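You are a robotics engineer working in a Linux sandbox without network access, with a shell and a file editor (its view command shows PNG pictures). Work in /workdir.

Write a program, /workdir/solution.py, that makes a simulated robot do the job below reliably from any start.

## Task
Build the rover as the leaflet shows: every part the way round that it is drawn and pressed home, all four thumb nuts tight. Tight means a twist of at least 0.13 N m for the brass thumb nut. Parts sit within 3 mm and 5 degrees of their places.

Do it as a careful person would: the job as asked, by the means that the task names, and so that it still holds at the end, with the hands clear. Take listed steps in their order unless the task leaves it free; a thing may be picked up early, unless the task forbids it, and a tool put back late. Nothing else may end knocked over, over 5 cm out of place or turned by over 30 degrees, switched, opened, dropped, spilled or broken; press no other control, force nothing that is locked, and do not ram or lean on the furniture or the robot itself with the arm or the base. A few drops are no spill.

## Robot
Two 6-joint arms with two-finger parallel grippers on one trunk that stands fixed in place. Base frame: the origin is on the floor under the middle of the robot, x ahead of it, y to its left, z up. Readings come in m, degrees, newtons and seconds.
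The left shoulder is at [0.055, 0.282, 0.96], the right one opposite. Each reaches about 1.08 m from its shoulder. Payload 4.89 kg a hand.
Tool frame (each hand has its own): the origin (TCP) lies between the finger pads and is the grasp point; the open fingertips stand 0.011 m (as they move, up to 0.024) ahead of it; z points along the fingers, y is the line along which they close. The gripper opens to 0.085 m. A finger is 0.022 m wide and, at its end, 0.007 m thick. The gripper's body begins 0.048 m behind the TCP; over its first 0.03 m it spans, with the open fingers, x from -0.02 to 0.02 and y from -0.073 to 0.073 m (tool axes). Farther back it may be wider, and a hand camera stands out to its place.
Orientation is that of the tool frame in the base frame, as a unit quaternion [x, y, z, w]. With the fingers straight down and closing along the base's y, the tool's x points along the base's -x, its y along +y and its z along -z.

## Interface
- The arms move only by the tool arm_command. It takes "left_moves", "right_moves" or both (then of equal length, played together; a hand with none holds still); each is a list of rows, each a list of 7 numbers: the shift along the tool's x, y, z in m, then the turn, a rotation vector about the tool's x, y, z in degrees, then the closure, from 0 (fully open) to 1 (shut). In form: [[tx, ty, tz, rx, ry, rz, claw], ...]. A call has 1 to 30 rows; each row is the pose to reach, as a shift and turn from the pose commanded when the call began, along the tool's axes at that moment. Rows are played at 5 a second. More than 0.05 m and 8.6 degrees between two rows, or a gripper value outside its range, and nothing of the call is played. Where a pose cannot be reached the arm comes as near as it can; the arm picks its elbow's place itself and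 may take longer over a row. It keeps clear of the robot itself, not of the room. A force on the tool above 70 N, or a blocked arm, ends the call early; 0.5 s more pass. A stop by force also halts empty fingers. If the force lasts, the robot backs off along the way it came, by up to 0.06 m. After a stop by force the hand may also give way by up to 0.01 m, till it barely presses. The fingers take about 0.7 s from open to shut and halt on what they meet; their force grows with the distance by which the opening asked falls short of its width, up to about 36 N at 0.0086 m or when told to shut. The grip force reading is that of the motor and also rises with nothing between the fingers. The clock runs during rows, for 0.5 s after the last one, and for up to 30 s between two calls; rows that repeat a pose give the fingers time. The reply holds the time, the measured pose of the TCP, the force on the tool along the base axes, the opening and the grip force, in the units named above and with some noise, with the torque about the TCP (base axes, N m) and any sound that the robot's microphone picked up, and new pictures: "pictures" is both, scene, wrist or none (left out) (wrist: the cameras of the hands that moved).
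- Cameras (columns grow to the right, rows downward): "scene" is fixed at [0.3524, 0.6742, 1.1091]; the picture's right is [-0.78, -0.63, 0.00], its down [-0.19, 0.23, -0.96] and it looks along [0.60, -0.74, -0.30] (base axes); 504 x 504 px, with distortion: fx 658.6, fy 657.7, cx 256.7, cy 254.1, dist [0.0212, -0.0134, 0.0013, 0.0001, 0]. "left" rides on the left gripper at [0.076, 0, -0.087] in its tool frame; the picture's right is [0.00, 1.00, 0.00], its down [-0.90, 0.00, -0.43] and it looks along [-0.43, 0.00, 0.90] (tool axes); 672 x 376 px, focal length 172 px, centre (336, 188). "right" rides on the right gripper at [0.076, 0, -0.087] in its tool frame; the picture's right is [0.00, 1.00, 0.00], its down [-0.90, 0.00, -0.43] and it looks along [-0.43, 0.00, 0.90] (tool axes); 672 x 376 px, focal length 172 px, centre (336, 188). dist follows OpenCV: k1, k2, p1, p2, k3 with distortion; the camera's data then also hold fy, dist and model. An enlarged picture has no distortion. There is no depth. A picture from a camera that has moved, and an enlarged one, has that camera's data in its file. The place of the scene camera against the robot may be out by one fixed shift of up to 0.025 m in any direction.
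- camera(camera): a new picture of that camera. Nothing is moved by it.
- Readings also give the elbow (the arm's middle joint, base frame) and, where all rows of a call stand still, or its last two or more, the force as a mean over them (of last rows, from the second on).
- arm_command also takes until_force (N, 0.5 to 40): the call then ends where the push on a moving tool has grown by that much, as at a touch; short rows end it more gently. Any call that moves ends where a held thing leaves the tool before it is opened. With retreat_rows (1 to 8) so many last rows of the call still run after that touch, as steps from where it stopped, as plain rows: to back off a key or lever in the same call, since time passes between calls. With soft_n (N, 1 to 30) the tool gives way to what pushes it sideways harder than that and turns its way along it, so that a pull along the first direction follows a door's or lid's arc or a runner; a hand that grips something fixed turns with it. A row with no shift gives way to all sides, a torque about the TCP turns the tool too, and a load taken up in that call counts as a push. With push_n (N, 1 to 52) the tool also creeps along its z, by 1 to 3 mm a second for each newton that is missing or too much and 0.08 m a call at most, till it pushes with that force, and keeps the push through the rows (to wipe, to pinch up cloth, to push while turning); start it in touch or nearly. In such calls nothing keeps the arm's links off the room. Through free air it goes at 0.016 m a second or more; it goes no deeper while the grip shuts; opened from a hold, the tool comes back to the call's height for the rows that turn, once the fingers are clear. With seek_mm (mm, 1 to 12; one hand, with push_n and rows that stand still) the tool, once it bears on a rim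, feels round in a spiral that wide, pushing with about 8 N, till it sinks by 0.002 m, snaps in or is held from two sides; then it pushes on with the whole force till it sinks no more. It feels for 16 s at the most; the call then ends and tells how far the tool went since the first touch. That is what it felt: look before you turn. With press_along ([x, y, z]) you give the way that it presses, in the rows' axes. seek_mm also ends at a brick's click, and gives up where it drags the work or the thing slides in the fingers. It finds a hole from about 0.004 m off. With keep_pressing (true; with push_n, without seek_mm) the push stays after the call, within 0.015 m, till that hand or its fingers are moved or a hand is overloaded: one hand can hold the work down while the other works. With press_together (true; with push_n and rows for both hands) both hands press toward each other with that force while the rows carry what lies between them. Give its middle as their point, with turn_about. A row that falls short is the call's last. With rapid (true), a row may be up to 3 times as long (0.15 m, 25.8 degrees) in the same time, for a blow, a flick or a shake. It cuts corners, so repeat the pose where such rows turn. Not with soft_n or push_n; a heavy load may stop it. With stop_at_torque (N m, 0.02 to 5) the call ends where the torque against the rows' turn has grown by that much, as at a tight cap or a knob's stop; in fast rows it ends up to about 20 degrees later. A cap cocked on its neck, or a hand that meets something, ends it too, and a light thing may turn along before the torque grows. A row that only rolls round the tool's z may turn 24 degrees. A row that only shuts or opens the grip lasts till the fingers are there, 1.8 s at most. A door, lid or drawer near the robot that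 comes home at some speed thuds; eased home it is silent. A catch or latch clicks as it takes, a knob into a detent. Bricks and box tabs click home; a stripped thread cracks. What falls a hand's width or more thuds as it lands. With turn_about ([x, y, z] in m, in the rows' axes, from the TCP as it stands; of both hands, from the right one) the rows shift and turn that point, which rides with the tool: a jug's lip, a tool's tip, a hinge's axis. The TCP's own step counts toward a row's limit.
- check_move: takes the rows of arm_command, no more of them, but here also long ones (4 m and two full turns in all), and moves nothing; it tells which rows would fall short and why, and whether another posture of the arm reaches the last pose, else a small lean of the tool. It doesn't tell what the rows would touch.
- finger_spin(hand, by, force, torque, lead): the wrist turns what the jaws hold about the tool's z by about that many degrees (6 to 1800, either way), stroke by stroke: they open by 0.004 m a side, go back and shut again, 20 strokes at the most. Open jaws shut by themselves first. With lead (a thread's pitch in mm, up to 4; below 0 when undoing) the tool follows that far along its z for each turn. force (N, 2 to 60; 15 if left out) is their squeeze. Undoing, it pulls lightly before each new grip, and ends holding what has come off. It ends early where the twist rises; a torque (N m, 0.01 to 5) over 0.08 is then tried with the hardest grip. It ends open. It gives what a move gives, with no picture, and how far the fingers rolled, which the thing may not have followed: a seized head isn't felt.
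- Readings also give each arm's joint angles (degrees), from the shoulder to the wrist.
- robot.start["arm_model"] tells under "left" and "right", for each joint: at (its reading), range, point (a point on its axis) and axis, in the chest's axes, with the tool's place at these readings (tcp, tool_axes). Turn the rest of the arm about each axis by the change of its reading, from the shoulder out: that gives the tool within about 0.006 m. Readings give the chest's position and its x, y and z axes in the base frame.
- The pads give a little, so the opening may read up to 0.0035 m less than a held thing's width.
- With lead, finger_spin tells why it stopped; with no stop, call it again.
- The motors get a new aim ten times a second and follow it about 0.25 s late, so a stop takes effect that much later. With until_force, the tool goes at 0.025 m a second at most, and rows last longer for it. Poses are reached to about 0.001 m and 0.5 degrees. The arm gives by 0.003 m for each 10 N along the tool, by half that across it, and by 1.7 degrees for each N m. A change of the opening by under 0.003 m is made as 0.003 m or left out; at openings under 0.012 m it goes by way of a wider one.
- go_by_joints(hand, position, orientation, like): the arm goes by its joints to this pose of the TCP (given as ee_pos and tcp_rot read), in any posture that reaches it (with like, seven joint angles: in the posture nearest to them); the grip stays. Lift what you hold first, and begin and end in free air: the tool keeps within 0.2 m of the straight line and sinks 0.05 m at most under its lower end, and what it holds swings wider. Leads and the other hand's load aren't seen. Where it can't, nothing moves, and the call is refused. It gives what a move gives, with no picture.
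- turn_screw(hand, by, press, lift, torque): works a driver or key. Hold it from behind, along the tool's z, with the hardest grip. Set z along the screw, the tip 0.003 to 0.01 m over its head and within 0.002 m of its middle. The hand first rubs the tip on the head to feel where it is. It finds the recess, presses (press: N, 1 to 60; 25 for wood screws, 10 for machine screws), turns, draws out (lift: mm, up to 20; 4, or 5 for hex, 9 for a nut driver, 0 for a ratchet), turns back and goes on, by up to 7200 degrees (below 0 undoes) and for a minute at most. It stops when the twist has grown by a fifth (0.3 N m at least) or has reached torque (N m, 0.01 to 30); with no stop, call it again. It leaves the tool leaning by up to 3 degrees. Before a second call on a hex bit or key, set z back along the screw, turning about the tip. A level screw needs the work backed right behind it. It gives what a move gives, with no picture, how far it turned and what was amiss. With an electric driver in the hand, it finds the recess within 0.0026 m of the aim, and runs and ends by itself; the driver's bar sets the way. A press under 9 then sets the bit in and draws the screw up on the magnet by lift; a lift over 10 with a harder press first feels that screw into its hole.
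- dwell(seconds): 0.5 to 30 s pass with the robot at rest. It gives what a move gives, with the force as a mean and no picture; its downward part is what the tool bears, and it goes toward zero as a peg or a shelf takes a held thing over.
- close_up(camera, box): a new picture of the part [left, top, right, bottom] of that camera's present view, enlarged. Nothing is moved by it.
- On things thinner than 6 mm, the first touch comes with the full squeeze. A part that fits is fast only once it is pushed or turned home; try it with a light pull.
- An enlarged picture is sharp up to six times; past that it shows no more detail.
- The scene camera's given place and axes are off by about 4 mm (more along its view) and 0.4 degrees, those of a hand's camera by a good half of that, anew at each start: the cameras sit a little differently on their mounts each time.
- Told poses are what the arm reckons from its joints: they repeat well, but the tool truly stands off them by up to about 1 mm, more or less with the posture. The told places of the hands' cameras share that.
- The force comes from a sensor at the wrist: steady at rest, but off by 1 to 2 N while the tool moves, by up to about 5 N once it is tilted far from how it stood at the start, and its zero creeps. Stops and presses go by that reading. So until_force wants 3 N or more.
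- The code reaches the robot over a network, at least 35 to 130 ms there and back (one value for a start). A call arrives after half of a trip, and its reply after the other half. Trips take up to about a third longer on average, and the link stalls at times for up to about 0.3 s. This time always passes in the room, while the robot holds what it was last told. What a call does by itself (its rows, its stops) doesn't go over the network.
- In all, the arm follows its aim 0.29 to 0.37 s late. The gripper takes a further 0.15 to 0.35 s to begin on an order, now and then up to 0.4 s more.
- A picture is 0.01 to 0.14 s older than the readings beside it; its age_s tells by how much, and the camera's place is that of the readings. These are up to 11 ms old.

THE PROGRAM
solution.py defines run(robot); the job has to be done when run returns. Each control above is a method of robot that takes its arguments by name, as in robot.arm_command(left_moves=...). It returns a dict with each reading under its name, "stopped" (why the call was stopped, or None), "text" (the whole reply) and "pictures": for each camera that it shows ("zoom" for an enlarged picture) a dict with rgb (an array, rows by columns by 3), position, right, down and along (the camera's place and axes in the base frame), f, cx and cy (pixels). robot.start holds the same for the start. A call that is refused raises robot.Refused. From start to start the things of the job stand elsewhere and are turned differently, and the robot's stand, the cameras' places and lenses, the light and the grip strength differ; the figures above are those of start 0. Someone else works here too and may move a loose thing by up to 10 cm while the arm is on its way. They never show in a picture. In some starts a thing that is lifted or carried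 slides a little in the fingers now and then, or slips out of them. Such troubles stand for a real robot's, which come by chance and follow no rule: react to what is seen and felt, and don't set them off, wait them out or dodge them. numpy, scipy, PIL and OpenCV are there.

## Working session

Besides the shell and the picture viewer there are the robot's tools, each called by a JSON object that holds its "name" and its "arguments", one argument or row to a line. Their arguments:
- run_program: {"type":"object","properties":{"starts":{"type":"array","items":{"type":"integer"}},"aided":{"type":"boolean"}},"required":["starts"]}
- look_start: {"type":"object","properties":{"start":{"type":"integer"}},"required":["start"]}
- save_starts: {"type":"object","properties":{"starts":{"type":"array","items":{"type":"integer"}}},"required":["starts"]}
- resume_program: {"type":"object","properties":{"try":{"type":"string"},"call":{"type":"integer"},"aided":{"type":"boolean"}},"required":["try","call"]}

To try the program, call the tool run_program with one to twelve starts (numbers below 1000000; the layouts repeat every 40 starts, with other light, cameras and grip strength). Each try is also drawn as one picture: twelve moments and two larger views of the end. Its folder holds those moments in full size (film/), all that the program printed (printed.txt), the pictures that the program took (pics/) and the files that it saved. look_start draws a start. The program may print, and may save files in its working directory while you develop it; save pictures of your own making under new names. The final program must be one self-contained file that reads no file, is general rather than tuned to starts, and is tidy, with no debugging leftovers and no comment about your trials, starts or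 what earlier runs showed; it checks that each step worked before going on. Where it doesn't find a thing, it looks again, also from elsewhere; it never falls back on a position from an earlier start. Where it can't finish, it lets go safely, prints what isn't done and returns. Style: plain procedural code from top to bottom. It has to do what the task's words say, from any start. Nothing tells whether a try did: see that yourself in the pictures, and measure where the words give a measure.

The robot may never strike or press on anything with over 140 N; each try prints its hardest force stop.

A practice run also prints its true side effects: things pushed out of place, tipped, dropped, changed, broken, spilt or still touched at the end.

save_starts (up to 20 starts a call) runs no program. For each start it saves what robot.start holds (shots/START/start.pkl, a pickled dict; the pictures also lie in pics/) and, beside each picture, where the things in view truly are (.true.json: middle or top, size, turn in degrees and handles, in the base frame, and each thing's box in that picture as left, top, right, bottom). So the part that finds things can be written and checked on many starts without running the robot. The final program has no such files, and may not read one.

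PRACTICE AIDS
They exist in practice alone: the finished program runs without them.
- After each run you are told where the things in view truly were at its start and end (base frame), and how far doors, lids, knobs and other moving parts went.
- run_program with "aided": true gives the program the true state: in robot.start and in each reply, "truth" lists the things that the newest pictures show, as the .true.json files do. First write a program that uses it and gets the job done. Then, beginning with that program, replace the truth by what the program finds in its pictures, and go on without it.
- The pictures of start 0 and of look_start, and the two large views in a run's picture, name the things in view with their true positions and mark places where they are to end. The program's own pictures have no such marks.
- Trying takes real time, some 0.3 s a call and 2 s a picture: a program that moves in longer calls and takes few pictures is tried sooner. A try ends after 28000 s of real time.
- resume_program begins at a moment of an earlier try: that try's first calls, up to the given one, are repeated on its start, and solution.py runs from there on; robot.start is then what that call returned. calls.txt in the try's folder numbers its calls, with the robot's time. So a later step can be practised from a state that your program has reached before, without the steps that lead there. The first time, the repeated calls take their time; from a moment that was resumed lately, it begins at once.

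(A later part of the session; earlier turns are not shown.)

```bash
cd /workdir; sed -n 1,230p src/i_handling.py
```

```text
# ---------------------------------------------------------------- picking up and putting down

HOVER = 0.035
PITCH, TIGHT, STROKE = 0.8, 0.19, 165  # the nuts' lead (mm) and torque (N m), and the wrist's roll either way (degrees)


def way_out(pose):
    """The most upward direction in which the fingers slide off what they hold."""
    return unit(Z - pose[:3, 1] * pose[2, 1])


def raised(pose, height=HOVER):
    return shift(*height * way_out(pose)) @ pose


def loose_width(pose, width, things):
    """How wide the fingers can stand round a width at a pose, among things."""
    ground = ground_of(things)
    return min(85, width + 2 * next((gap for gap in (7, 4.5) if crowding(ground, pose[None], width, gap)[0] < 4), 2.5))


def pick(thing, move):
    """Takes a thing as planned, after a last look from just above it."""
    hand, kind, grasp, width = move["hand"], thing["kind"], move["grasp"], move["width"]
    loose = loose_width(move["from"] @ grasp, width, THINGS)
    CLAW[hand] = closure(loose)
    travel(**{hand: raised(move["from"] @ grasp)})
    pictures = behind([snap(hand, centre(thing), size_of(kind) + 0.01)], neighbours(thing))
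    pose = fit(SHAPES[kind], move["from"], pictures, (2.5, 1.5, 1), (1.5, 1.5, 0.4, 0.1, 0.1, 1))
    score = agreement(SHAPES[kind], pose, pictures)
    note("pick", kind, hand, "width", width, loose, "last look", ps(shift(*(pose - move["from"])[:3, 3])), "%.2f" % score)  #D
    keep("pick", kind, pictures, pose)  #D
    if score < 0.7 * SURE[kind]:
        raise Trouble(f"the {kind} is not where it was")
    goal = pose @ grasp
    feel_along(hand, [raised(goal, 0.022), goal], 6)
    if norm((tool(hand) - goal)[:3, 3]) < 2.5 * MM:
        grip(hand, 0)
    off = inv(tool(hand)) @ goal
    note("gripped", ps(off), opening(hand))  #D
    if not (CLAW[hand] == 1 and -move["slack"] < opening(hand) - width < 2.5):
        grip(hand, max(loose, min(opening(hand) + 4, 85)))
        glide(hand, raised(tool(hand)))
        raise Trouble(f"the fingers missed the {kind}")
    THINGS[:] = THINGS if kind == "chassis" else besides(thing)
    in_hand = shift(off[0, 3], 0, off[2, 3]) @ turn(Y, rotvec(off)[1]) @ inv(grasp)
    HELD[hand] = {"kind": kind, "pose": in_hand, "expected": in_hand, "width": opening(hand)}
    NOW["picked from"] = pose
    glide(hand, shift(0, 0, HOVER) @ tool(hand), 0.012)


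def held_pose(hand):
    return tool(hand) @ HELD[hand]["pose"]


def check_hold(hand, others=()):
    """Looks how the part sits in the fingers, and whether it has slid in them."""
    load, grasp = HELD[hand], tool(hand)
    kind = load["kind"]
    solids = [{**solid, "colour": solid["colour"].replace("white", "steel")} for solid in SHAPES[kind]]  # the hand shades it
    pictures = behind([snap(hand, apply(held_pose(hand), middle_of(kind)), 0.8 * size_of(kind) + 0.008)], others)
    pose = fit(solids, grasp @ load["expected"], pictures, (3, 2, 1.2, 0.7), (0.5, 1.5, 0.2, 0.4, 0.8, 0.4), grasp)
    score = agreement(solids, pose, pictures)
    starts = [shift(0, 0, drop) @ grasp @ turn(Y, tip) @ load["expected"] for drop in (0, -0.004, -0.008) for tip in (0, -12, 12)]
    slid = [fit(solids, start, pictures, (5, 3, 1.5, 1), (4, 1.5, 4, 0.4, 12, 0.4), grasp) for start in starts]
    slid_score, slid_pose = max(((agreement(solids, other, pictures), other) for other in slid), key=lambda entry: entry[0])
    note("hold", kind, ps(hand_change(grasp, pose, load)), "%.2f" % score, "slid", ps(hand_change(grasp, slid_pose, load)), "%.2f" % slid_score)  #D
    keep("hold", kind, pictures, pose, prior=grasp @ load["expected"], slid=slid_pose, tool=grasp)  #D
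    has_slid = slid_score > 1.1 * score + 0.02
    if has_slid:
        pose, score, load["expected"] = slid_pose, slid_score, inv(grasp) @ slid_pose
    if score < 0.7 * SURE[kind]:
        raise Trouble(f"the {kind} has turned in the fingers")
    load["pose"] = inv(grasp) @ pose
    return has_slid


def release(hand):
    """Opens the fingers and lifts them off; returns the thing as it was left."""
    thing = {"kind": HELD[hand]["kind"], "pose": held_pose(hand), "score": 1.0}
    HELD[hand] = None
    others = besides(rover()) if thing["kind"] == "chassis" else THINGS
    grip(hand, loose_width(tool(hand), round(opening(hand)), others + [thing]))
    glide(hand, raised(tool(hand), 0.045), 0.012)
    return thing


def lower(hand, goal):
    """Lowers the held part onto a place and leaves it there."""
    target = goal @ inv(HELD[hand]["pose"])
    feel_along(hand, [raised(target, height) for height in (0.018, 0.003, 0.0015, 0, -0.0015)], 8)
    note("put down", ps(shift(*(held_pose(hand) - goal)[:3, 3])))  #D
    thing = release(hand)
    if thing["kind"] == "chassis":
        rover().update(thing)
    else:
        THINGS.append(thing)


def put_down(hand, goal):
    travel(**{hand: raised(goal @ inv(HELD[hand]["pose"]), 0.025)})
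    check_hold(hand)
    lower(hand, goal)


def set_aside(hand):
    """Lays the held part down, the way up that it is, wherever there is room."""
    load, ground = HELD[hand], ground_of(THINGS)
    goals = np.array(way_stations(load["kind"], THINGS, ground, [held_pose(hand)]) + [NOW["picked from"]])
    tools = goals @ inv(load["pose"])
    costs = strain(ground, hand, tools) + np.minimum(crowding(ground, tools, round(load["width"])), 10)
    costs[-1] += 15
    best = np.argmin(np.minimum(costs, 100) + norm(goals[:, :3, 3] - NOW["picked from"][:3, 3]) * 3)
    travel(**{hand: raised(tools[best], 0.04)})
    lower(hand, goals[best])


# ---------------------------------------------------------------- fitting parts into the rover

# Where the shut fingers press a part home (mm, in the rover's frame).
PUSH_POINTS = {
    "battery": (0, -26, 34),
    "bumper": (0, 76, 36),
    "red motor": (36, -18, 39.5),
    "blue motor": (-36, -18, 39.5),
    "board": (0, -8, 61.5),
    "sensor": (0, 67.5, 76.4),
    "lamp": (0, -72, 75.6),
}
# Where the other hand may hold the rover down while a part is made fast.
HOLD_POINTS = {
    "bumper": [(0, -68, 17), (0, -38, 34)],
    "nut": [(x, y, 48) for x in (-26, 26) for y in (-48, 17)],
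    "sensor": [(0, -72, 55)],
}


def find_rover(hand, seat, others=()):
    """Puts the rover's pose right by a look at one of its seats from where the hand is."""
    others = [{"kind": HELD[hand]["kind"], "pose": held_pose(hand)}] if HELD[hand] else others
    last = placed(rover()["pose"], [*rover()["pose"][:2, 3], TABLE])
    pictures = behind([snap(hand, apply(last, seat[:3, 3]), 0.06)], others)
    found = []
    for x, y in ((0, 0), (3, 0), (-3, 0), (0, 4), (0, -4), (9, 0), (-9, 0), (0, 9), (0, -9), (15, 0), (-15, 0)):
        if len(found) < 3 or max(score for score, _ in found) < 0.45:
            pose = fit(SHAPES["chassis"], last @ shift(x * MM, y * MM), pictures, (6, 3, 1.5, 1), (5, 5, 0.4, 0.15, 0.15, 3))
            found.append((agreement(SHAPES["chassis"], pose, pictures), pose))
    score, pose = max(found, key=lambda entry: entry[0])
    note("rover", ps(pose), "%.2f" % score)  #D
    keep("rover", "chassis", pictures, pose, prior=rover()["pose"], others=list(others))  #D
    if score < (0.14 if norm((pose - last)[:3, 3]) < 2.5 * MM else 0.2):
        raise Trouble("the rover is not where it was")
    rover()["pose"] = placed(turn(Z, heading(pose[:3, 0])), pose[:3, 3])


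def short_of(hand, goal, seat):
    """Where the held part is from its goal, along the seat's axes in mm."""
    return (rover()["pose"] @ seat)[:3, :3].T @ (held_pose(hand) - rover()["pose"] @ goal)[:3, 3] / MM


def press(hand, way, force, count=6, aside=np.zeros(3), **options):
    """Pushes against a direction with a force for so many rows, drifting aside meanwhile."""
    spin = tool(hand)[:3, :3]
    steps = [shift(*share * aside @ spin) for share in np.linspace(0, 1, count)]
    return act(hand, steps, push_n=force, press_along=(-way @ spin).tolist(), **options)


def line_up(hand, goal, seat, gap):
    """The tool's pose that has the held part so far out of its seat."""
    return rover()["pose"] @ shift(*gap * seat[:3, 2]) @ goal @ inv(HELD[hand]["pose"])


def aim(hand, goal, seat):
    """Looks at the held part and at its seat, and sees that the hand can still bring them together."""
    slid = check_hold(hand, [rover()])
    find_rover(hand, seat)
    ground, last = ground_of(THINGS), line_up(hand, goal, seat, 0.003)[None]
    if slid and strain(ground, hand, last, 1.0)[0] + crowding(ground, last, round(HELD[hand]["width"]), 0)[0] == np.inf:
        raise Trouble(f"the {HELD[hand]['kind']} cannot be put in as it is held")


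def bring_to(hand, goal, seat, gap):
    """Carries the held part to a gap before its seat, looking at the rover before it comes near."""
    top = apply(rover()["pose"], corners_of("chassis"))[:, 2].max()
    low = line_up(hand, goal, seat, gap)
    height = max(0.005, top + 0.008 - foot(HELD[hand]["kind"], low @ HELD[hand]["pose"]))
    travel(**{hand: shift(0, 0, height) @ low})
    aim(hand, goal, seat)
    low = line_up(hand, goal, seat, gap)
    over = placed(low, [*low[:2, 3], tool(hand)[2, 3]])
    play({hand: sweep(hand, tool(hand), over, 0.01, 3) + sweep(hand, over, low, 0.015)})
    if height > 0.015 or angle(over[:3, 2], tool(hand)[:3, 2]) > 3:
        aim(hand, goal, seat)
    note("lined up", short_of(hand, goal, seat))  #D


def slide_in(hand, goal, seat, depth):
    """Feels the held part into its seat, as far as it goes lightly."""
    kind, gap = HELD[hand]["kind"], (depth + 5) * MM
    bring_to(hand, goal, seat, gap)
    for _ in range(2):
        way = (rover()["pose"] @ seat)[:3, 2]
        feel_along(hand, [line_up(hand, goal, seat, out) for out in np.linspace(gap - 0.002, max(-0.5 * MM, gap - 0.016), 5)], 12)
        if kind == "wheel":
            find_rover(hand, seat)
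        note("went in", short_of(hand, goal, seat), NOW[hand + "_wrist_force"])  #D
        if short_of(hand, goal, seat)[2] > depth - 2.5 and kind != "wheel":
            press(hand, way, 10, seek_mm=3)
            note("sought", short_of(hand, goal, seat), NOW[hand + "_wrist_force"])  #D
        left = short_of(hand, goal, seat)[2]
        if left <= depth - (1.4 if kind == "wheel" else 2.5):
            if left > 5 and kind != "wheel":
                feel_along(hand, [shift(*-way * (left + 0.5) * MM) @ tool(hand)], 12)
            return way
        glide(hand, line_up(hand, goal, seat, gap))
        aim(hand, goal, seat)
    raise Trouble(f"the {kind} did not go in")


def easiest(poses, width, hands=HANDS):
    """The hand and the pose, among these in the rover's frame, that are the least awkward."""
    tools, ground = rover()["pose"] @ np.array(poses), ground_of(THINGS)
    room = crowding(ground, shift(0, 0, 0.006) @ tools, width, 0)
    costs = [strain(ground, hand, tools) + np.minimum(room, 20) + norm((tool(hand) - tools[0])[:3, 3]) * 3 for hand in hands]
    rolls = [abs(posture(hand, tools)["roll"] - roll(hand)) / 200 for hand in hands]
    hand, index = np.unravel_index(np.argmin(np.add(costs, rolls)), np.shape(costs))
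    note("easiest", hands[hand], room[index], costs[hand][index])  #D
    return hands[hand], poses[index]
```

```bash
cd /workdir; sed -n 230,430p src/i_handling.py
```

```text
    return hands[hand], poses[index]


def steadying(kind, point):
    """The hand that can hold the rover down while the other works from above at a point, and its pose."""
    ground, working = ground_of(THINGS), shift(*point) @ DOWN
    spots = apply(rover()["pose"], np.array(HOLD_POINTS[kind]) * MM)
    leans = [tool_down(yaw, lean, toward) for yaw in range(0, 360, 30) for lean in (20, 32, 44) for toward in range(0, 360, 30)]
    tools = np.array([placed(lean, spot) @ shift(0, 0, -fingertip(0) * MM) for spot in spots for lean in leans])
    points = (apply(tools, np.vstack(gripper_points(0, 0))[::3]) - point) / MM
    room = (norm(points[..., :2]) - np.interp(points[..., 2], [2, 17, 62, 72], [28, 50, 68, 102])).min(1)
    costs = np.where(room > 15, 100 / np.maximum(room, 1), np.inf) + (angle(tools[:, :3, 2], -Z) / 40) ** 2
    costs[costs < np.inf] += crowding(ground, shift(0, 0, 0.012) @ tools[costs < np.inf], 0, 0)
    totals = []
    for hand in HANDS:
        joints, others = posture(hand, tools)["joints"], posture(OTHER[hand], working)["joints"]
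        apart = SIDE[hand] * (joints[..., 1, None] - others[:, 1])
        both = strain(ground, hand, tools) + strain(ground, OTHER[hand], working[None])
        totals.append(costs + both + np.maximum(0.2 - apart.min((1, 2)), 0) / 0.02)
    hand, index = np.unravel_index(np.argmin(totals), np.shape(totals))
    note("steadying", HANDS[hand], "room %.0f" % room[index], "tilt %.0f" % angle(tools[index, :3, 2], -Z), np.min(totals, 1))  #D
    if totals[hand][index] == np.inf:
        raise Trouble("the rover cannot be held down")
    return HANDS[hand], tools[index]


def hold_down(kind, point, force):
    """Sets one hand on the rover to keep it from tipping or turning; returns the hand that is free to work."""
    helper, pose = steadying(kind, apply(rover()["pose"], point))
    CLAW[helper] = 1.0
    travel(**{helper: shift(0, 0, 0.02) @ pose})
    feel_along(helper, [shift(0, 0, -0.002) @ pose], 5)
    press(helper, Z, force, keep_pressing=True)
    note("holding", ps(placed(tool(helper) @ inv(pose), (tool(helper) - pose)[:3, 3])))  #D
    return OTHER[helper]


def come_over(hand, pose, kind, seat):
    """Takes the working hand over a pose in the rover's frame and looks, while the other hand holds on if it has to."""
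    travel(**{hand: shift(0, 0, 0.03) @ rover()["pose"] @ pose}, **{OTHER[hand]: None} if kind in HOLD_POINTS else {})
    find_rover(hand, seat, [{"kind": kind, "pose": rover()["pose"] @ seat}])


def let_up(hand):
    """Lifts off the hand that held the rover down while this one worked."""
    glide(OTHER[hand], shift(0, 0, 0.04) @ tool(OTHER[hand]), 0.012)
    travel(**{hand: None})


def caught():
    return SOUNDS[-1:] == ["snap"]


def push_home(kind, seat):
    """Presses a part home with the shut fingers, giving way sideways so that it does not jam in its socket."""
    point = (np.array(PUSH_POINTS[kind]) + fingertip(0) * Z) * MM
    hands = [hold_down(kind, point, 24)] if kind in HOLD_POINTS else HANDS
    hand, pose = easiest([placed(tool_down(yaw), point) for yaw in range(0, 360, 180 if kind == "sensor" else 30)], 0, hands)
    CLAW[hand] = 1.0
    come_over(hand, pose, kind, seat)
    unloaded = force_on(hand)
    feel_along(hand, [shift(0, 0, height) @ rover()["pose"] @ pose for height in (0.02, 0.001)], 8)
    press(hand, Z, 42, 10)
    for _ in range(3):
        note("pushed", ps(placed(tool(hand) @ inv(rover()["pose"] @ pose), (tool(hand) - rover()["pose"] @ pose)[:3, 3])), force_on(hand) - unloaded, force_on(OTHER[hand]))  #D
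        if not caught() and kind != "battery":
            press(hand, Z, 44, 10, np.clip(force_on(hand) - unloaded, -10, 10) * [1, 1, 0] * 0.3 * MM)
    glide(hand, shift(0, 0, 0.06) @ tool(hand))
    if kind in HOLD_POINTS:
        let_up(hand)
    return hand


def pinch_home(seat):
    """Squeezes a wheel onto its motor, with one finger on the hub and one behind the motor."""
    side = np.sign(seat[0, 3])
    poses = np.array([shift(side * 0.056, -0.006, (24.5 + fingertip(45)) * MM) @ tool_down(yaw) for yaw in (-90, 90)])
    hand, pose = easiest(poses, 56)
    CLAW[hand] = closure(57)
    travel(**{hand: shift(0, 0, 0.045) @ rover()["pose"] @ pose})
    find_rover(hand, seat)
    feel_along(hand, [shift(0, 0, height) @ rover()["pose"] @ pose for height in (0.036, 0)], 8)
    note("pinch at", ps(inv(rover()["pose"] @ pose) @ tool(hand)))  #D
    if norm((tool(hand) - rover()["pose"] @ pose)[:3, 3]) < 4 * MM:
        grip(hand, 0)
    note("pinched", opening(hand), NOW[hand + "_gripper_force"])  #D
    grip(hand, 57)
    glide(hand, shift(0, 0, 0.05) @ tool(hand), 0.012)
    return hand


def spin(hand, width, to, about=STILL, **options):
    """Sets the fingers to a width, then rolls the wrist to an angle about a nut's axis, following the thread."""
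    CLAW[hand], axis = closure(width), about[:3, 2]
    angles = np.linspace(0, to - roll(hand), int(abs(to - roll(hand)) / 24) + 2)
    steps = [[*(axis * PITCH * MM * a / 360).tolist(), *(axis * a).tolist(), CLAW[hand]] for a in angles]
    return ask("arm_command", pictures="none", rapid=True, turn_about=about[:3, 3].tolist(), **{hand + "_moves": steps}, **options)


def wound_back(hand, pose):
    """The turn about the vertical after which a tool at a pose has a full stroke before it."""
    return turn(Z, posture(hand, pose)["roll"] + STROKE)


def screw_on(hand, goal, seat):
    """Sets the held nut on its post and starts it on the thread."""
    goal = goal @ wound_back(hand, line_up(hand, goal, seat, 0))
    bring_to(hand, goal, seat, 0.01)
    stroke = np.array([line_up(hand, goal @ turn(Z, spun), seat, 0) for spun in range(0, 360, 30)])
    if posture(hand, stroke)["stretch"].max() > 0.813 or angle(stroke[0, :3, 2], -Z) > 20:
        raise Trouble("the nut sits askew in the fingers")
    feel_along(hand, [line_up(hand, goal, seat, out * MM) for out in (8, 6, 4, 2, 0.5)], 6)
    note("nut on", short_of(hand, goal, seat), NOW[hand + "_wrist_force"], ps(HELD[hand]["pose"]))  #D
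    if not 2.6 < short_of(hand, goal, seat)[2] < 7.5:
        raise Trouble("the nut did not meet its thread")
    spin(hand, 0, STROKE, HELD[hand]["pose"] @ DOWN, stop_at_torque=0.15)
    note("nut started", short_of(hand, goal, seat), NOW[hand + "_wrist_force"])  #D


def comes_off(hand, seat, grasp):
    """Pulls lightly at a nut, and keeps it in the hand if it is not on its thread."""
    grip(hand, 30)
    glide(hand, placed(tool(hand), (rover()["pose"] @ grasp)[:3, 3]))
    nut, before = inv(tool(hand)) @ rover()["pose"] @ seat, tool(hand)
    grip(hand, 0)
    if opening(hand) > 17 and not feel_along(hand, [shift(0, 0, 0.015) @ before], 6):
        HELD[hand] = {"kind": "nut", "pose": nut, "expected": nut, "width": opening(hand)}
    return bool(HELD[hand])


def tighten(seat):
    """Turns a nut till it stops two strokes in a row, while the other hand holds the rover down."""
    grasp = shift(0, 0, (fingertip(20) + 4.5) * MM) @ DOWN
    hand = hold_down("nut", (seat @ grasp)[:3, 3], 14)
    grasp = seat @ wound_back(hand, rover()["pose"] @ seat @ grasp) @ grasp
    CLAW[hand] = closure(32)
    come_over(hand, grasp, "nut", seat)
    feel_along(hand, [shift(0, 0, height) @ rover()["pose"] @ grasp for height in (0.02, 0)], 6)
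    note("at nut", ps(inv(rover()["pose"] @ grasp) @ tool(hand)))  #D
    stops = 0
    for _ in range(11):
        begun = roll(hand)
        stops = stops + 1 if spin(hand, 0, min(begun + 70 if stops else STROKE, STROKE), stop_at_torque=TIGHT) else 0
        note("stroke", ps(tool(hand)), round(begun), round(roll(hand)), NOW[hand + "_gripper_force"], NOW[OTHER[hand] + "_wrist_force"])  #D
        if stops == 2 or opening(hand) < 17:
            break
        spin(hand, 29, min(roll(hand), STROKE - 70) if stops else -STROKE)
    if stops == 2 or not comes_off(hand, seat, grasp):
        grip(hand, 30)
    glide(hand, shift(0, 0, 0.045) @ tool(hand), 0.012)
    let_up(hand)
    if stops < 2:
        raise Trouble("the nut did not get tight")
    return hand


def check_seated(hand, kind, seat):
    """Looks whether a part sits in its seat."""
    find_rover(hand, seat, [{"kind": kind, "pose": rover()["pose"] @ seat}])
    home = rover()["pose"] @ seat
    pictures = behind([snap(hand, apply(home, middle_of(kind)), size_of(kind))], [rover()])
    pose = fit(SHAPES[kind], home, pictures, (3, 1.5, 1), (0.4, 0.4, 3, 2, 2, 0.5), home)
    score, off = agreement(SHAPES[kind], pose, pictures), inv(home) @ pose
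    note("seated", ps(off), "%.2f" % score, SOUNDS)  #D
    keep("seated", kind, pictures, pose, prior=home)  #D
    if not caught() and (score < 0.7 * SURE[kind] or off[2, 3] > 2.5 * MM):
        raise Trouble(f"the {kind} is not home")


def secure(hand, kind, seat):
    """Makes a part that is in its seat fast: a nut is tightened, and a part with a catch pressed till that is heard."""
    if kind in HOLD_POINTS:
        find_rover(hand, seat, [{"kind": kind, "pose": rover()["pose"] @ seat}])
    if kind == "nut":
        hand = tighten(seat)
    elif kind == "battery":
        hand = push_home(kind, seat)
    elif kind not in ("spacer", "deck"):
        for _ in range(3):
            if not caught():
                hand = pinch_home(seat) if kind == "wheel" else push_home(kind, seat)
        if not caught():
            print(f"The catch of the {kind} was not heard to take.")
    check_seated(hand, kind, seat)


def fit_part(hand, goal, seat, depth):
    """Puts the held part into its seat."""
    kind = HELD[hand]["kind"]
    SOUNDS.clear()
    if kind == "nut":
        screw_on(hand, goal, seat)
    else:
        way = slide_in(hand, goal, seat, depth)
        if kind in PUSH_POINTS and kind not in HOLD_POINTS:
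            press(hand, way, 35, 8)
            note("pressed at", ps(inv(rover()["pose"]) @ tool(hand)))  #D
            press(hand, way, 2, 4)
        note("pressed", short_of(hand, goal, seat), NOW[hand + "_wrist_force"])  #D
    release(hand)
    secure(hand, kind, seat)
```

```bash
cd /workdir; cat dev/kv.py dev/lg.sh dev/core.py dev/t14.py dev/t18.py; grep -n "stock\|TROUBLE\|examine spacer\|search" runs/032_start120/log.txt | cut -c1-260 | head -90
```

```text
from core import *
def kept(run):
    out=[]
    with open(glob.glob(f'/workdir/runs/{run}*')[0]+'/keep.pkl' if not run.endswith('/') else f'/workdir/runs/{run}keep.pkl','rb') as f:
        while True:
            try: out.append(pickle.load(f))
            except EOFError: return out
def setup(k):
    CORRECTION.update(k['corr']); THINGS[:]=k['things']; HELD.update(k['held'])
    SHAPES['chassis']=chassis_shape()+[s for kk,t in k['built'] for s in moved(SHAPES[kk],t)]; corners_of.cache_clear()
    return [{**p,'rgb':cv2.imdecode(p['jpg'],1).astype(np.float32),'blockers':[(gripper_shape(p['open']),p['camera']@inv(MOUNT))]} for p in k['pictures']]
def show(ks,cols=3,scale=0.66,edges=True):
    ims=[]
    for k in ks:
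        for p in setup(k):
            im=draw(p,[(SHAPES[k['kind']],k['pose'])] if edges and k['pose'] is not None else []).copy(); cv2.putText(im,'%s %s c%d'%(k['tag'],k['kind'],k['call']),(5,20),0,0.7,(255,0,255),2); ims.append(im)
    mont(ims,'/workdir/tmp/a.png',cols,scale)
if __name__=='__main__':
    K=kept(sys.argv[1]+'/'); a,b=int(sys.argv[2]),int(sys.argv[3]); tags=sys.argv[4].split(',') if len(sys.argv)>4 else None
    show([k for k in K if a<=k['call']<=b and (not tags or k['tag'] in tags)])
#!/bin/bash
# lg.sh run from to : compact log
awk -v a=$2 -v b=$3 '{c=substr($2,2)+0} c>=a && c<=b' runs/$1/log.txt | grep -v "stroke\|'stop_at_torque': 0.19} .* o[0-9.]* $\|=== MARK held\|=== MARK trouble\|in seat? .* 0\.0[0-9]$" | sed "s/'\(left\|right\)_moves'/\1/g; s/'//g; s/until_force/uf/; s/  */ /g" | cut -c1-${4:-190}
import sys,glob,pickle,time,json,os
os.environ.setdefault('OMP_NUM_THREADS','1');os.environ.setdefault('OPENBLAS_NUM_THREADS','1')
sys.path.insert(0,'/workdir'); sys.path.insert(0,'/workdir/dev')
for _f in sorted(glob.glob('/workdir/src/*.py')): exec(compile(open(_f).read(),_f,'exec'))
cv2.setNumThreads(1)
from mont import mont
from data import load
from tools_truth import truth
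np.set_printoptions(suppress=True,precision=2,linewidth=160)
def at(x,y,z,yaw=0,rx=0,ry=0): return shift(x,y,z)@turn(Z,yaw)@turn(X,rx)@turn(Y,ry)
def conv(p,hand=None,opening=85):
    T=np.eye(4); T[:3,0]=p['right'];T[:3,1]=p['down'];T[:3,2]=p['along'];T[:3,3]=p['position']
    u,s,vt=np.linalg.svd(T[:3,:3]); T[:3,:3]=u@vt
    op=int(round(p['opening']*1e3)) if 'opening' in p else opening
    return dict(camera=T,hand=hand or p['hand'],f=p['f'],centre=np.array([p['cx'],p['cy']]),rgb=cv2.GaussianBlur(p['rgb'].astype(np.float32),(0,0),0.7),blockers=[(gripper_shape(op),T@inv(MOUNT))])
def draw(p,items,k=1.0,crop=None,gain=1.0):
    sp=[edges_in(p,s,T,3/k)['spots'] for s,T in items]; im=np.clip(p['rgb']*gain,0,255).astype(np.uint8); lo=np.zeros(2)
    if crop is not None and len(sp[0]):
        lo=np.maximum(sp[0].min(0)-crop,0).astype(int); hi=(sp[0].max(0)+crop).astype(int); im=im[lo[1]:hi[1],lo[0]:hi[0]]
    im=cv2.resize(im,None,fx=k,fy=k,interpolation=cv2.INTER_CUBIC)
    for uv in sp:
      for u,v in ((uv-lo)*k).astype(int):
        if 0<=v<im.shape[0] and 0<=u<im.shape[1]: im[v,u]=(0,255,0)
    return im
def ps(T): return '%s %s'%(np.round(T[:3,3]*1e3,1),np.round(Rotation.from_matrix(T[:3,:3]).as_euler('ZXY',degrees=True),2))
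import warnings; warnings.filterwarnings('ignore',message='Gimbal')
def tiles(i):
    run=[r for r in sorted(glob.glob(f'/workdir/runs/*_start{i}')) if 6<=int(r.split('/')[-1][:3])<=9][0]
    ps=[load(f) for f in sorted(glob.glob(run+'/pics/*zoom.png'))]
    hands=['right','left']+[('right','left')[(k//4)%2] for k in range(24)]
    return [conv(p,h) for p,h in zip(ps,hands)]
def tposes(i):
    out=[]
    for t in truth(i):
        n=t['name']; c=np.array(t['centre']); y=t['yaw']
        for key,kind,dz in (('chassis','chassis',26.5),('battery','battery',8.5),('deck','deck',7),('red-ended','red motor',11),('blue-ended','blue motor',11),('spacer','spacer',0),('nut','nut',5.5),('bumper','bumper',3),('wheel','wheel',0)):
            if key in n: out.append((kind,at(*c,y+180)@shift(0,0,-dz*MM),t['tilt']))
    return out
def stations(i):
    f=f'/workdir/tmp/st{i}.pkl'
    run=[r for r in sorted(glob.glob(f'/workdir/runs/*_start{i}')) if 6<=int(r.split('/')[-1][:3])<=9][0]
    ps=[load(f) for f in sorted(glob.glob(run+'/pics/*zoom.png'))]
    out=[conv(ps[0],'right'),conv(ps[1],'left')]
    for k in range(6):
        ts=sorted(ps[2+4*k:6+4*k],key=lambda t:(-round(t['cy']),-round(t['cx'])))
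        a,b,c,d=[t['rgb'].astype(np.float32) for t in ts]
        def join(a,b,ax):
            g=np.sqrt(np.median((a.take(-1,ax)+1)/(b.take(0,ax)+1))); return np.concatenate([a/g,b*g],ax)
        out.append(conv({**ts[0],'rgb':join(join(a,b,1),join(c,d,1),0)},('right','left')[k%2]))
    for p in out[:2]:
        g=balance(p)
        for q in out:
            if q['hand']==p['hand']: q['rgb']=balanced(q['rgb'],g)
    return out

def note(*a): print(*a)
def keep(*a,**k): pass
from kv import *
out=[]
for run in sorted(glob.glob('/workdir/runs/029*/keep.pkl')+glob.glob('/workdir/runs/03*/keep.pkl')):
    name=run.split('/')[-2]
    K=kept(name+'/')
    for k in K:
        if k['tag']=='stock' and sum(b=='spacer' for b,_ in k['built'])<4:
            k['run']=name
            k['later']=[e['pose'] for e in K if e['tag']=='examine' and e['kind']=='spacer' and e['call']>k['call']]
            out.append(k); print(name,k['call'],sum(b=='spacer' for b,_ in k['built']),[(np.round(p[:3,3]*1e3).tolist(),round(abs(p[2,2]),2)) for p in k['later']])
pickle.dump(out,open('../tmp/stocks.pkl','wb'))
from kv import *
for run in sys.argv[1:]:
  K=kept(run+'/')
  for k in [k for k in K if k['tag']=='stock'][:2]:
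    P=setup(k)
    mid=np.mean([t['pose'][:3,3] for t in THINGS if 'tray' in t['kind']],0); area=mid+0.015*Z,np.array([.22,.48])
    known=[t for t in THINGS if t['kind'] in LEVEL]
    for scale in (0,1):
        W={h:max(cv2.blur(p['rgb'].mean(-1),(5,5)).max() for p in P if p['hand']==h) for h in HANDS}
        Q=[{**p,'rgb':p['rgb']*(252/W[p['hand']] if scale else 1)} for p in P]
        print(run,scale,np.round(list(W.values())),*['%.2f(%.0f,%.0f)'%(f['score'],*f['pose'][:2,3]*1e3) for f in candidates('nut',Q,area,known,5)[:7]],flush=True)
3:  38 c44 rover in stock [879.1 -16.  740. ] [ 8.3 -0.   0. ] [0.49 0.49]
4:  38 c44 stock tan 42 lea 33 whi 29 cha 44 dec 47 whe 62 whe 49 red 57 blu 65 bat 54 boa 32 bum 48 sen 40 lam 45 nut 50 nut 45 nut 42 nut 39 spa 51 spa 43 spa 43 spa 37 | doubtful
49: 171 c99 TROUBLE the battery is not home
51: 181 c126 rover in stock [819.7 -36.6 740. ] [-0.3  0.  -0. ] [0.45 0.46]
52: 181 c126 stock tan 42 lea 33 whi 29 cha 100 dec 48 whe 64 whe 43 red 50 boa 28 bum 51 sen 42 lam 46 nut 49 nut 33 nut 40 nut 37 spa 52 spa 43 spa 45 blu 62 bat 40 | doubtful spa 32 spa 32 spa 31 spa 31 spa 28
53: 197 c131 examine spacer [948.8 143.3 761. ] [-5.2  0.4  0.2] -> [950.  143.  758.5] [ 1.2  0.  -0. ] [0.5 0.5 0.5]
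207: 525 c314 examine spacer [871.  236.2 758.6] [-10.3   0.    0. ] -> [871.  235.8 758.9] [ 0.2 -0.   0. ] [0.51 0.51 0.51]
223: 561 c333 examine spacer [804.7 277.3 758.6] [17.5  0.1  0.1] -> [804.9 277.1 757.8] [17.8  0.  -0. ] [0.5 0.5 0.5]
239: 594 c352 examine spacer [842.1 327.  761.3] [11.8 -0.3  0.2] -> [841.9 328.2 757.8] [ 6.4  0.  -0. ] [0.48 0.48 0.47]
247: 615 c359 TROUBLE the spacer slipped in the fingers
249: 623 c386 rover in stock [822.8 -34.  740. ] [-0.2  0.   0. ] [0.48 0.48]
250: 623 c386 stock tan 42 lea 33 whi 29 cha 100 dec 44 boa 32 sen 47 lam 46 nut 41 nut 47 nut 45 nut 41 | doubtful spa 29 spa 33 spa 27 spa 25 spa 25
251: 641 c391 examine spacer [948.7 143.1 762.7] [12.2 -0.1  2.9] -> [950.  143.2 758.6] [38.5  0.  -0. ] [0.52 0.51]
252: 647 c395 examine spacer [1016.1  200.6  750.5] [ 120.6   85.1 -119.5] -> [1015.9  201.5  750.9] [ 119.7   79.7 -115.9] [0.22]
253: 658 c399 examine spacer [752.7 251.6 753.1] [ 14.8  88.2 -13.5] -> [752.1 251.4 750.1] [ 0.1 90.   0. ] [0.21]
254: 672 c403 examine spacer [752.4 332.2 752.6] [ 107.5   83.7 -108.1] -> [752.  332.3 751.3] [ 110.9   82.9 -111.7] [0.16]
257: 693 c412 examine spacer [950.  143.2 758.6] [38.5  0.  -0. ] -> [950.  143.1 758.3] [0.5 0.  0. ] [0.51 0.51 0.51]
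273: 757 c440 TROUBLE the spacer was not found
275: 778 c467 rover in stock [823.5 -34.2 740. ] [-0.3  0.  -0. ] [0.48 0.48]
276: 778 c467 stock tan 42 lea 33 whi 29 cha 100 dec 40 boa 33 sen 45 lam 46 nut 49 nut 48 nut 46 nut 44 | doubtful spa 28 spa 28 spa 27 spa 26
277: 795 c471 examine spacer [961.8 338.2 749.9] [-2.1 86.  92.1] -> [963.7 338.8 750.3] [89.8 90.   0. ] [0.11]
278: 806 c475 examine spacer [751.3 242.3 749.3] [ 113.4   80.  -116.1] -> [751.  242.6 749.6] [-100.2   69.8  101.5] [0.22]
279: 818 c479 examine spacer [752.1 225.9 752. ] [ 139.8   84.8 -141.8] -> [751.1 225.2 752.2] [-91.7  54.1  92.6] [0.14]
280: 832 c483 examine spacer [1013.7  197.1  755.6] [ 120.5   84.9 -119.1] -> [1012.5  198.4  755.9] [ 0.2 90.   0. ] [0.21]
282: 870 c499 TROUBLE the spacer was not found
284: 892 c526 rover in stock [822.9 -34.7 740. ] [-0.4  0.   0. ] [0.48 0.48]
285: 892 c526 stock tan 42 lea 33 whi 29 cha 100 dec 47 boa 33 sen 42 lam 48 nut 46 nut 48 nut 45 nut 42 | doubtful spa 28 spa 28 spa 26 spa 23
286: 915 c531 examine spacer [1014.6  182.6  755.3] [124.1  84.8  57.9] -> [1014.4  182.8  755.2] [-179.7   90.     0. ] [0.18]
287: 926 c535 examine spacer [ 757.6 -262.   752.5] [ 91.7  77.9 -90.2] -> [ 756.3 -261.8  752.7] [ 87.8  77.6 -87.8] [0.14]
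288: 938 c539 examine spacer [753.2 240.2 752.7] [ 115.3   83.3 -118.8] -> [759.  210.1 796.4] [-124.4   63.5  125.6] [0.26 0.37]
290: 964 c549 examine spacer [759.  210.1 796.4] [-124.4   63.5  125.6] -> [759.9 210.9 798.2] [ 125.1   56.  -133.2] [0.17]
291: 964 c549 TROUBLE the spacer is not where it was
293: 979 c576 rover in stock [823.7 -35.1 740. ] [-0.3 -0.  -0. ] [0.48 0.48]
294: 979 c576 stock tan 42 lea 33 whi 29 cha 100 dec 51 boa 32 sen 51 lam 55 nut 51 nut 50 nut 51 nut 41 | doubtful spa 30 spa 29 spa 27 spa 26
295: 999 c580 examine spacer [1012.4  310.9  754.4] [ 31.3  81.6 -32.9] -> [1010.7  310.7  756.6] [ 31.4  80.5 -34.8] [0.14]
296:1010 c584 examine spacer [1011.5  276.1  758. ] [ 136.1   83.9 -135.2] -> [1012.   310.7  758.3] [-152.2   68.9  -13.2] [0.21 0.34]
298:1027 c592 examine spacer [1012.   310.7  758.3] [-152.2   68.9  -13.2] -> [1013.3  280.4  754.4] [-33.7  76.9  24.2] [0.18 0.31]
303:1048 c598 TROUBLE the fingers missed the spacer
305:1056 c625 rover in stock [822.9 -33.7 740. ] [-0.4  0.   0. ] [0.42 0.42]
306:1056 c625 stock tan 42 lea 33 whi 29 cha 100 dec 39 boa 36 sen 46 lam 58 nut 33 nut 51 nut 40 nut 51 | doubtful spa 20 spa 33 spa 28 spa 25 spa 25
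307:1080 c629 examine spacer [1010.8  280.4  758.4] [-17.5  76.7   7.9] -> [1011.5  318.   761.1] [-147.4   60.   -13.6] [0.15 0.36]
309:1097 c637 examine spacer [1011.5  318.   761.1] [-147.4   60.   -13.6] -> [1013.3  290.2  755.1] [ -43.3   78.8 -144. ] [0.16 0.33]
314:1115 c643 TROUBLE the fingers missed the spacer
316:1124 c670 rover in stock [823.  -33.9 740. ] [-0.3  0.   0. ] [0.48 0.48]
317:1124 c670 stock tan 42 lea 33 whi 29 cha 100 dec 48 boa 29 sen 43 lam 45 nut 46 nut 41 nut 40 | doubtful nut 31 spa 29 nut 31 nut 19 spa 29 spa 27 spa 26 spa 26
320:1160 c678 examine spacer [1014.6  291.5  752.9] [-83.1  76.5 -97.9] -> [1015.1  291.1  751.5] [-90.4  65.  -89.2] [0.25]
321:1170 c682 examine spacer [751.9 335.5 751.5] [ 53.6  83.4 -51.9] -> [751.7 335.4 751.3] [ 7.3 78.5 -5.7] [0.11]
322:1182 c686 examine spacer [1018.1  144.1  750.7] [ 107.7   83.2 -106.8] -> [1021.7  143.5  744.6] [-1.6 90.   0. ] [0.1]
323:1196 c690 examine spacer [754.2 245.7 756.5] [ 131.4   78.4 -135.6] -> [754.2 246.3 754. ] [ 142.6   74.7 -154.4] [0.13]
324:1209 c694 examine spacer [752.9 224.  753.1] [-43.7  82.3  46.6] -> [751.6 225.6 751.7] [ 82.9  73.7 -82.5] [0.17]
326:1255 c711 TROUBLE the spacer was not found
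328:1279 c738 rover in stock [823.2 -33.8 740. ] [-0.3  0.   0. ] [0.47 0.47]
329:1279 c738 stock tan 42 lea 33 whi 29 cha 100 dec 46 boa 35 sen 46 lam 48 nut 52 nut 47 nut 45 nut 44 | doubtful spa 29 spa 27 spa 27 spa 26
330:1298 c742 examine spacer [959.4 338.6 750.8] [ 7.6 78.1 82.1] -> [959.8 339.5 750.1] [19.4 73.1 67.5] [0.11]
331:1310 c746 examine spacer [ 756.2 -265.4  748.5] [-97.4  74.8  97.5] -> [ 755.4 -263.6  747.3] [-114.6   53.3  117.3] [0.01]
332:1322 c750 examine spacer [751.6 243.9 750.5] [ 134.8   84.8 -137.6] -> [751.2 245.8 750.2] [ 164.9   84.2 -168.7] [0.24]
333:1333 c754 examine spacer [751.1 335.5 750.1] [ 46.2  84.6 -44.5] -> [750.7 335.3 745.7] [ 21.   79.1 -21. ] [-0.07]
335:1368 c770 TROUBLE the spacer was not found
337:1390 c797 rover in stock [823.  -34.5 740. ] [-0.3  0.   0. ] [0.47 0.47]
338:1390 c797 stock tan 42 lea 33 whi 29 cha 100 dec 43 boa 29 sen 43 lam 45 nut 48 nut 37 nut 48 nut 41 | doubtful spa 30 spa 28 spa 27 spa 27
339:1413 c802 examine spacer [1015.3  198.5  753.5] [-99.9  75.6 102. ] -> [1015.   198.   752.3] [-90.4  78.1  90.6] [0.18]
340:1424 c806 examine spacer [752.1 226.9 751.2] [-107.8   85.2  108.7] -> [751.6 253.4 751.4] [ 0.2 90.   0. ] [0.24 0.34]
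342:1448 c816 examine spacer [751.6 253.4 751.4] [ 0.2 90.   0. ] -> [751.5 250.7 751.6] [-85.4  69.5  84.6] [0.26]
343:1448 c816 TROUBLE the spacer is not where it was
345:1467 c843 rover in stock [823.1 -33.7 740. ] [-0.3  0.   0. ] [0.47 0.47]
346:1467 c843 stock tan 42 lea 33 whi 29 cha 100 dec 43 boa 31 sen 52 lam 56 nut 52 nut 49 nut 46 nut 45 | doubtful spa 32 spa 31 spa 30 spa 30
347:1490 c847 examine spacer [1013.4  213.6  754.8] [-71.7  84.9  71.2] -> [1014.5  214.1  753.6] [ 0.1 90.   0. ] [0.22]
348:1501 c851 examine spacer [1013.7  253.6  752.9] [-169.    86.7  169.9] -> [1014.   297.9  753.8] [-161.    78.2  169.8] [0.16 0.32]
350:1520 c859 examine spacer [1014.   297.9  753.8] [-161.    78.2  169.8] -> [968.5 333.  797.5] [-89.9  90.    0. ] [0.21 0.4 ]
353:1531 c861 TROUBLE the spacer is not where it was
355:1539 c888 rover in stock [822.8 -34.1 740. ] [-0.4  0.   0. ] [0.43 0.43]
356:1539 c888 stock tan 42 lea 33 whi 29 cha 100 dec 41 boa 33 sen 50 lam 52 nut 38 nut 42 nut 46 nut 48 | doubtful spa 32 spa 27 spa 27 spa 22
357:1561 c892 examine spacer [ 756.2 -295.4  754. ] [-126.8   79.5  125.8] -> [ 754.1 -297.5  753.5] [-79.   56.3  75.6] [0.22]
358:1572 c896 examine spacer [ 756.2 -263.3  751.9] [-53.7  87.1  55.3] -> [ 755.2 -263.   744.4] [-79.4  46.7  72.8] [0.14]
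359:1582 c900 examine spacer [759.4 136.6 751.6] [-116.8   84.5 -153.8] -> [759.3 137.2 752.5] [-164.    78.  -107.2] [0.13]
360:1594 c904 examine spacer [966.7 338.7 751.1] [-1.1 78.7 91.6] -> [968.4 339.6 749.7] [ 1.9 71.6 87.7] [0.15]
362:1632 c920 TROUBLE the spacer was not found
```

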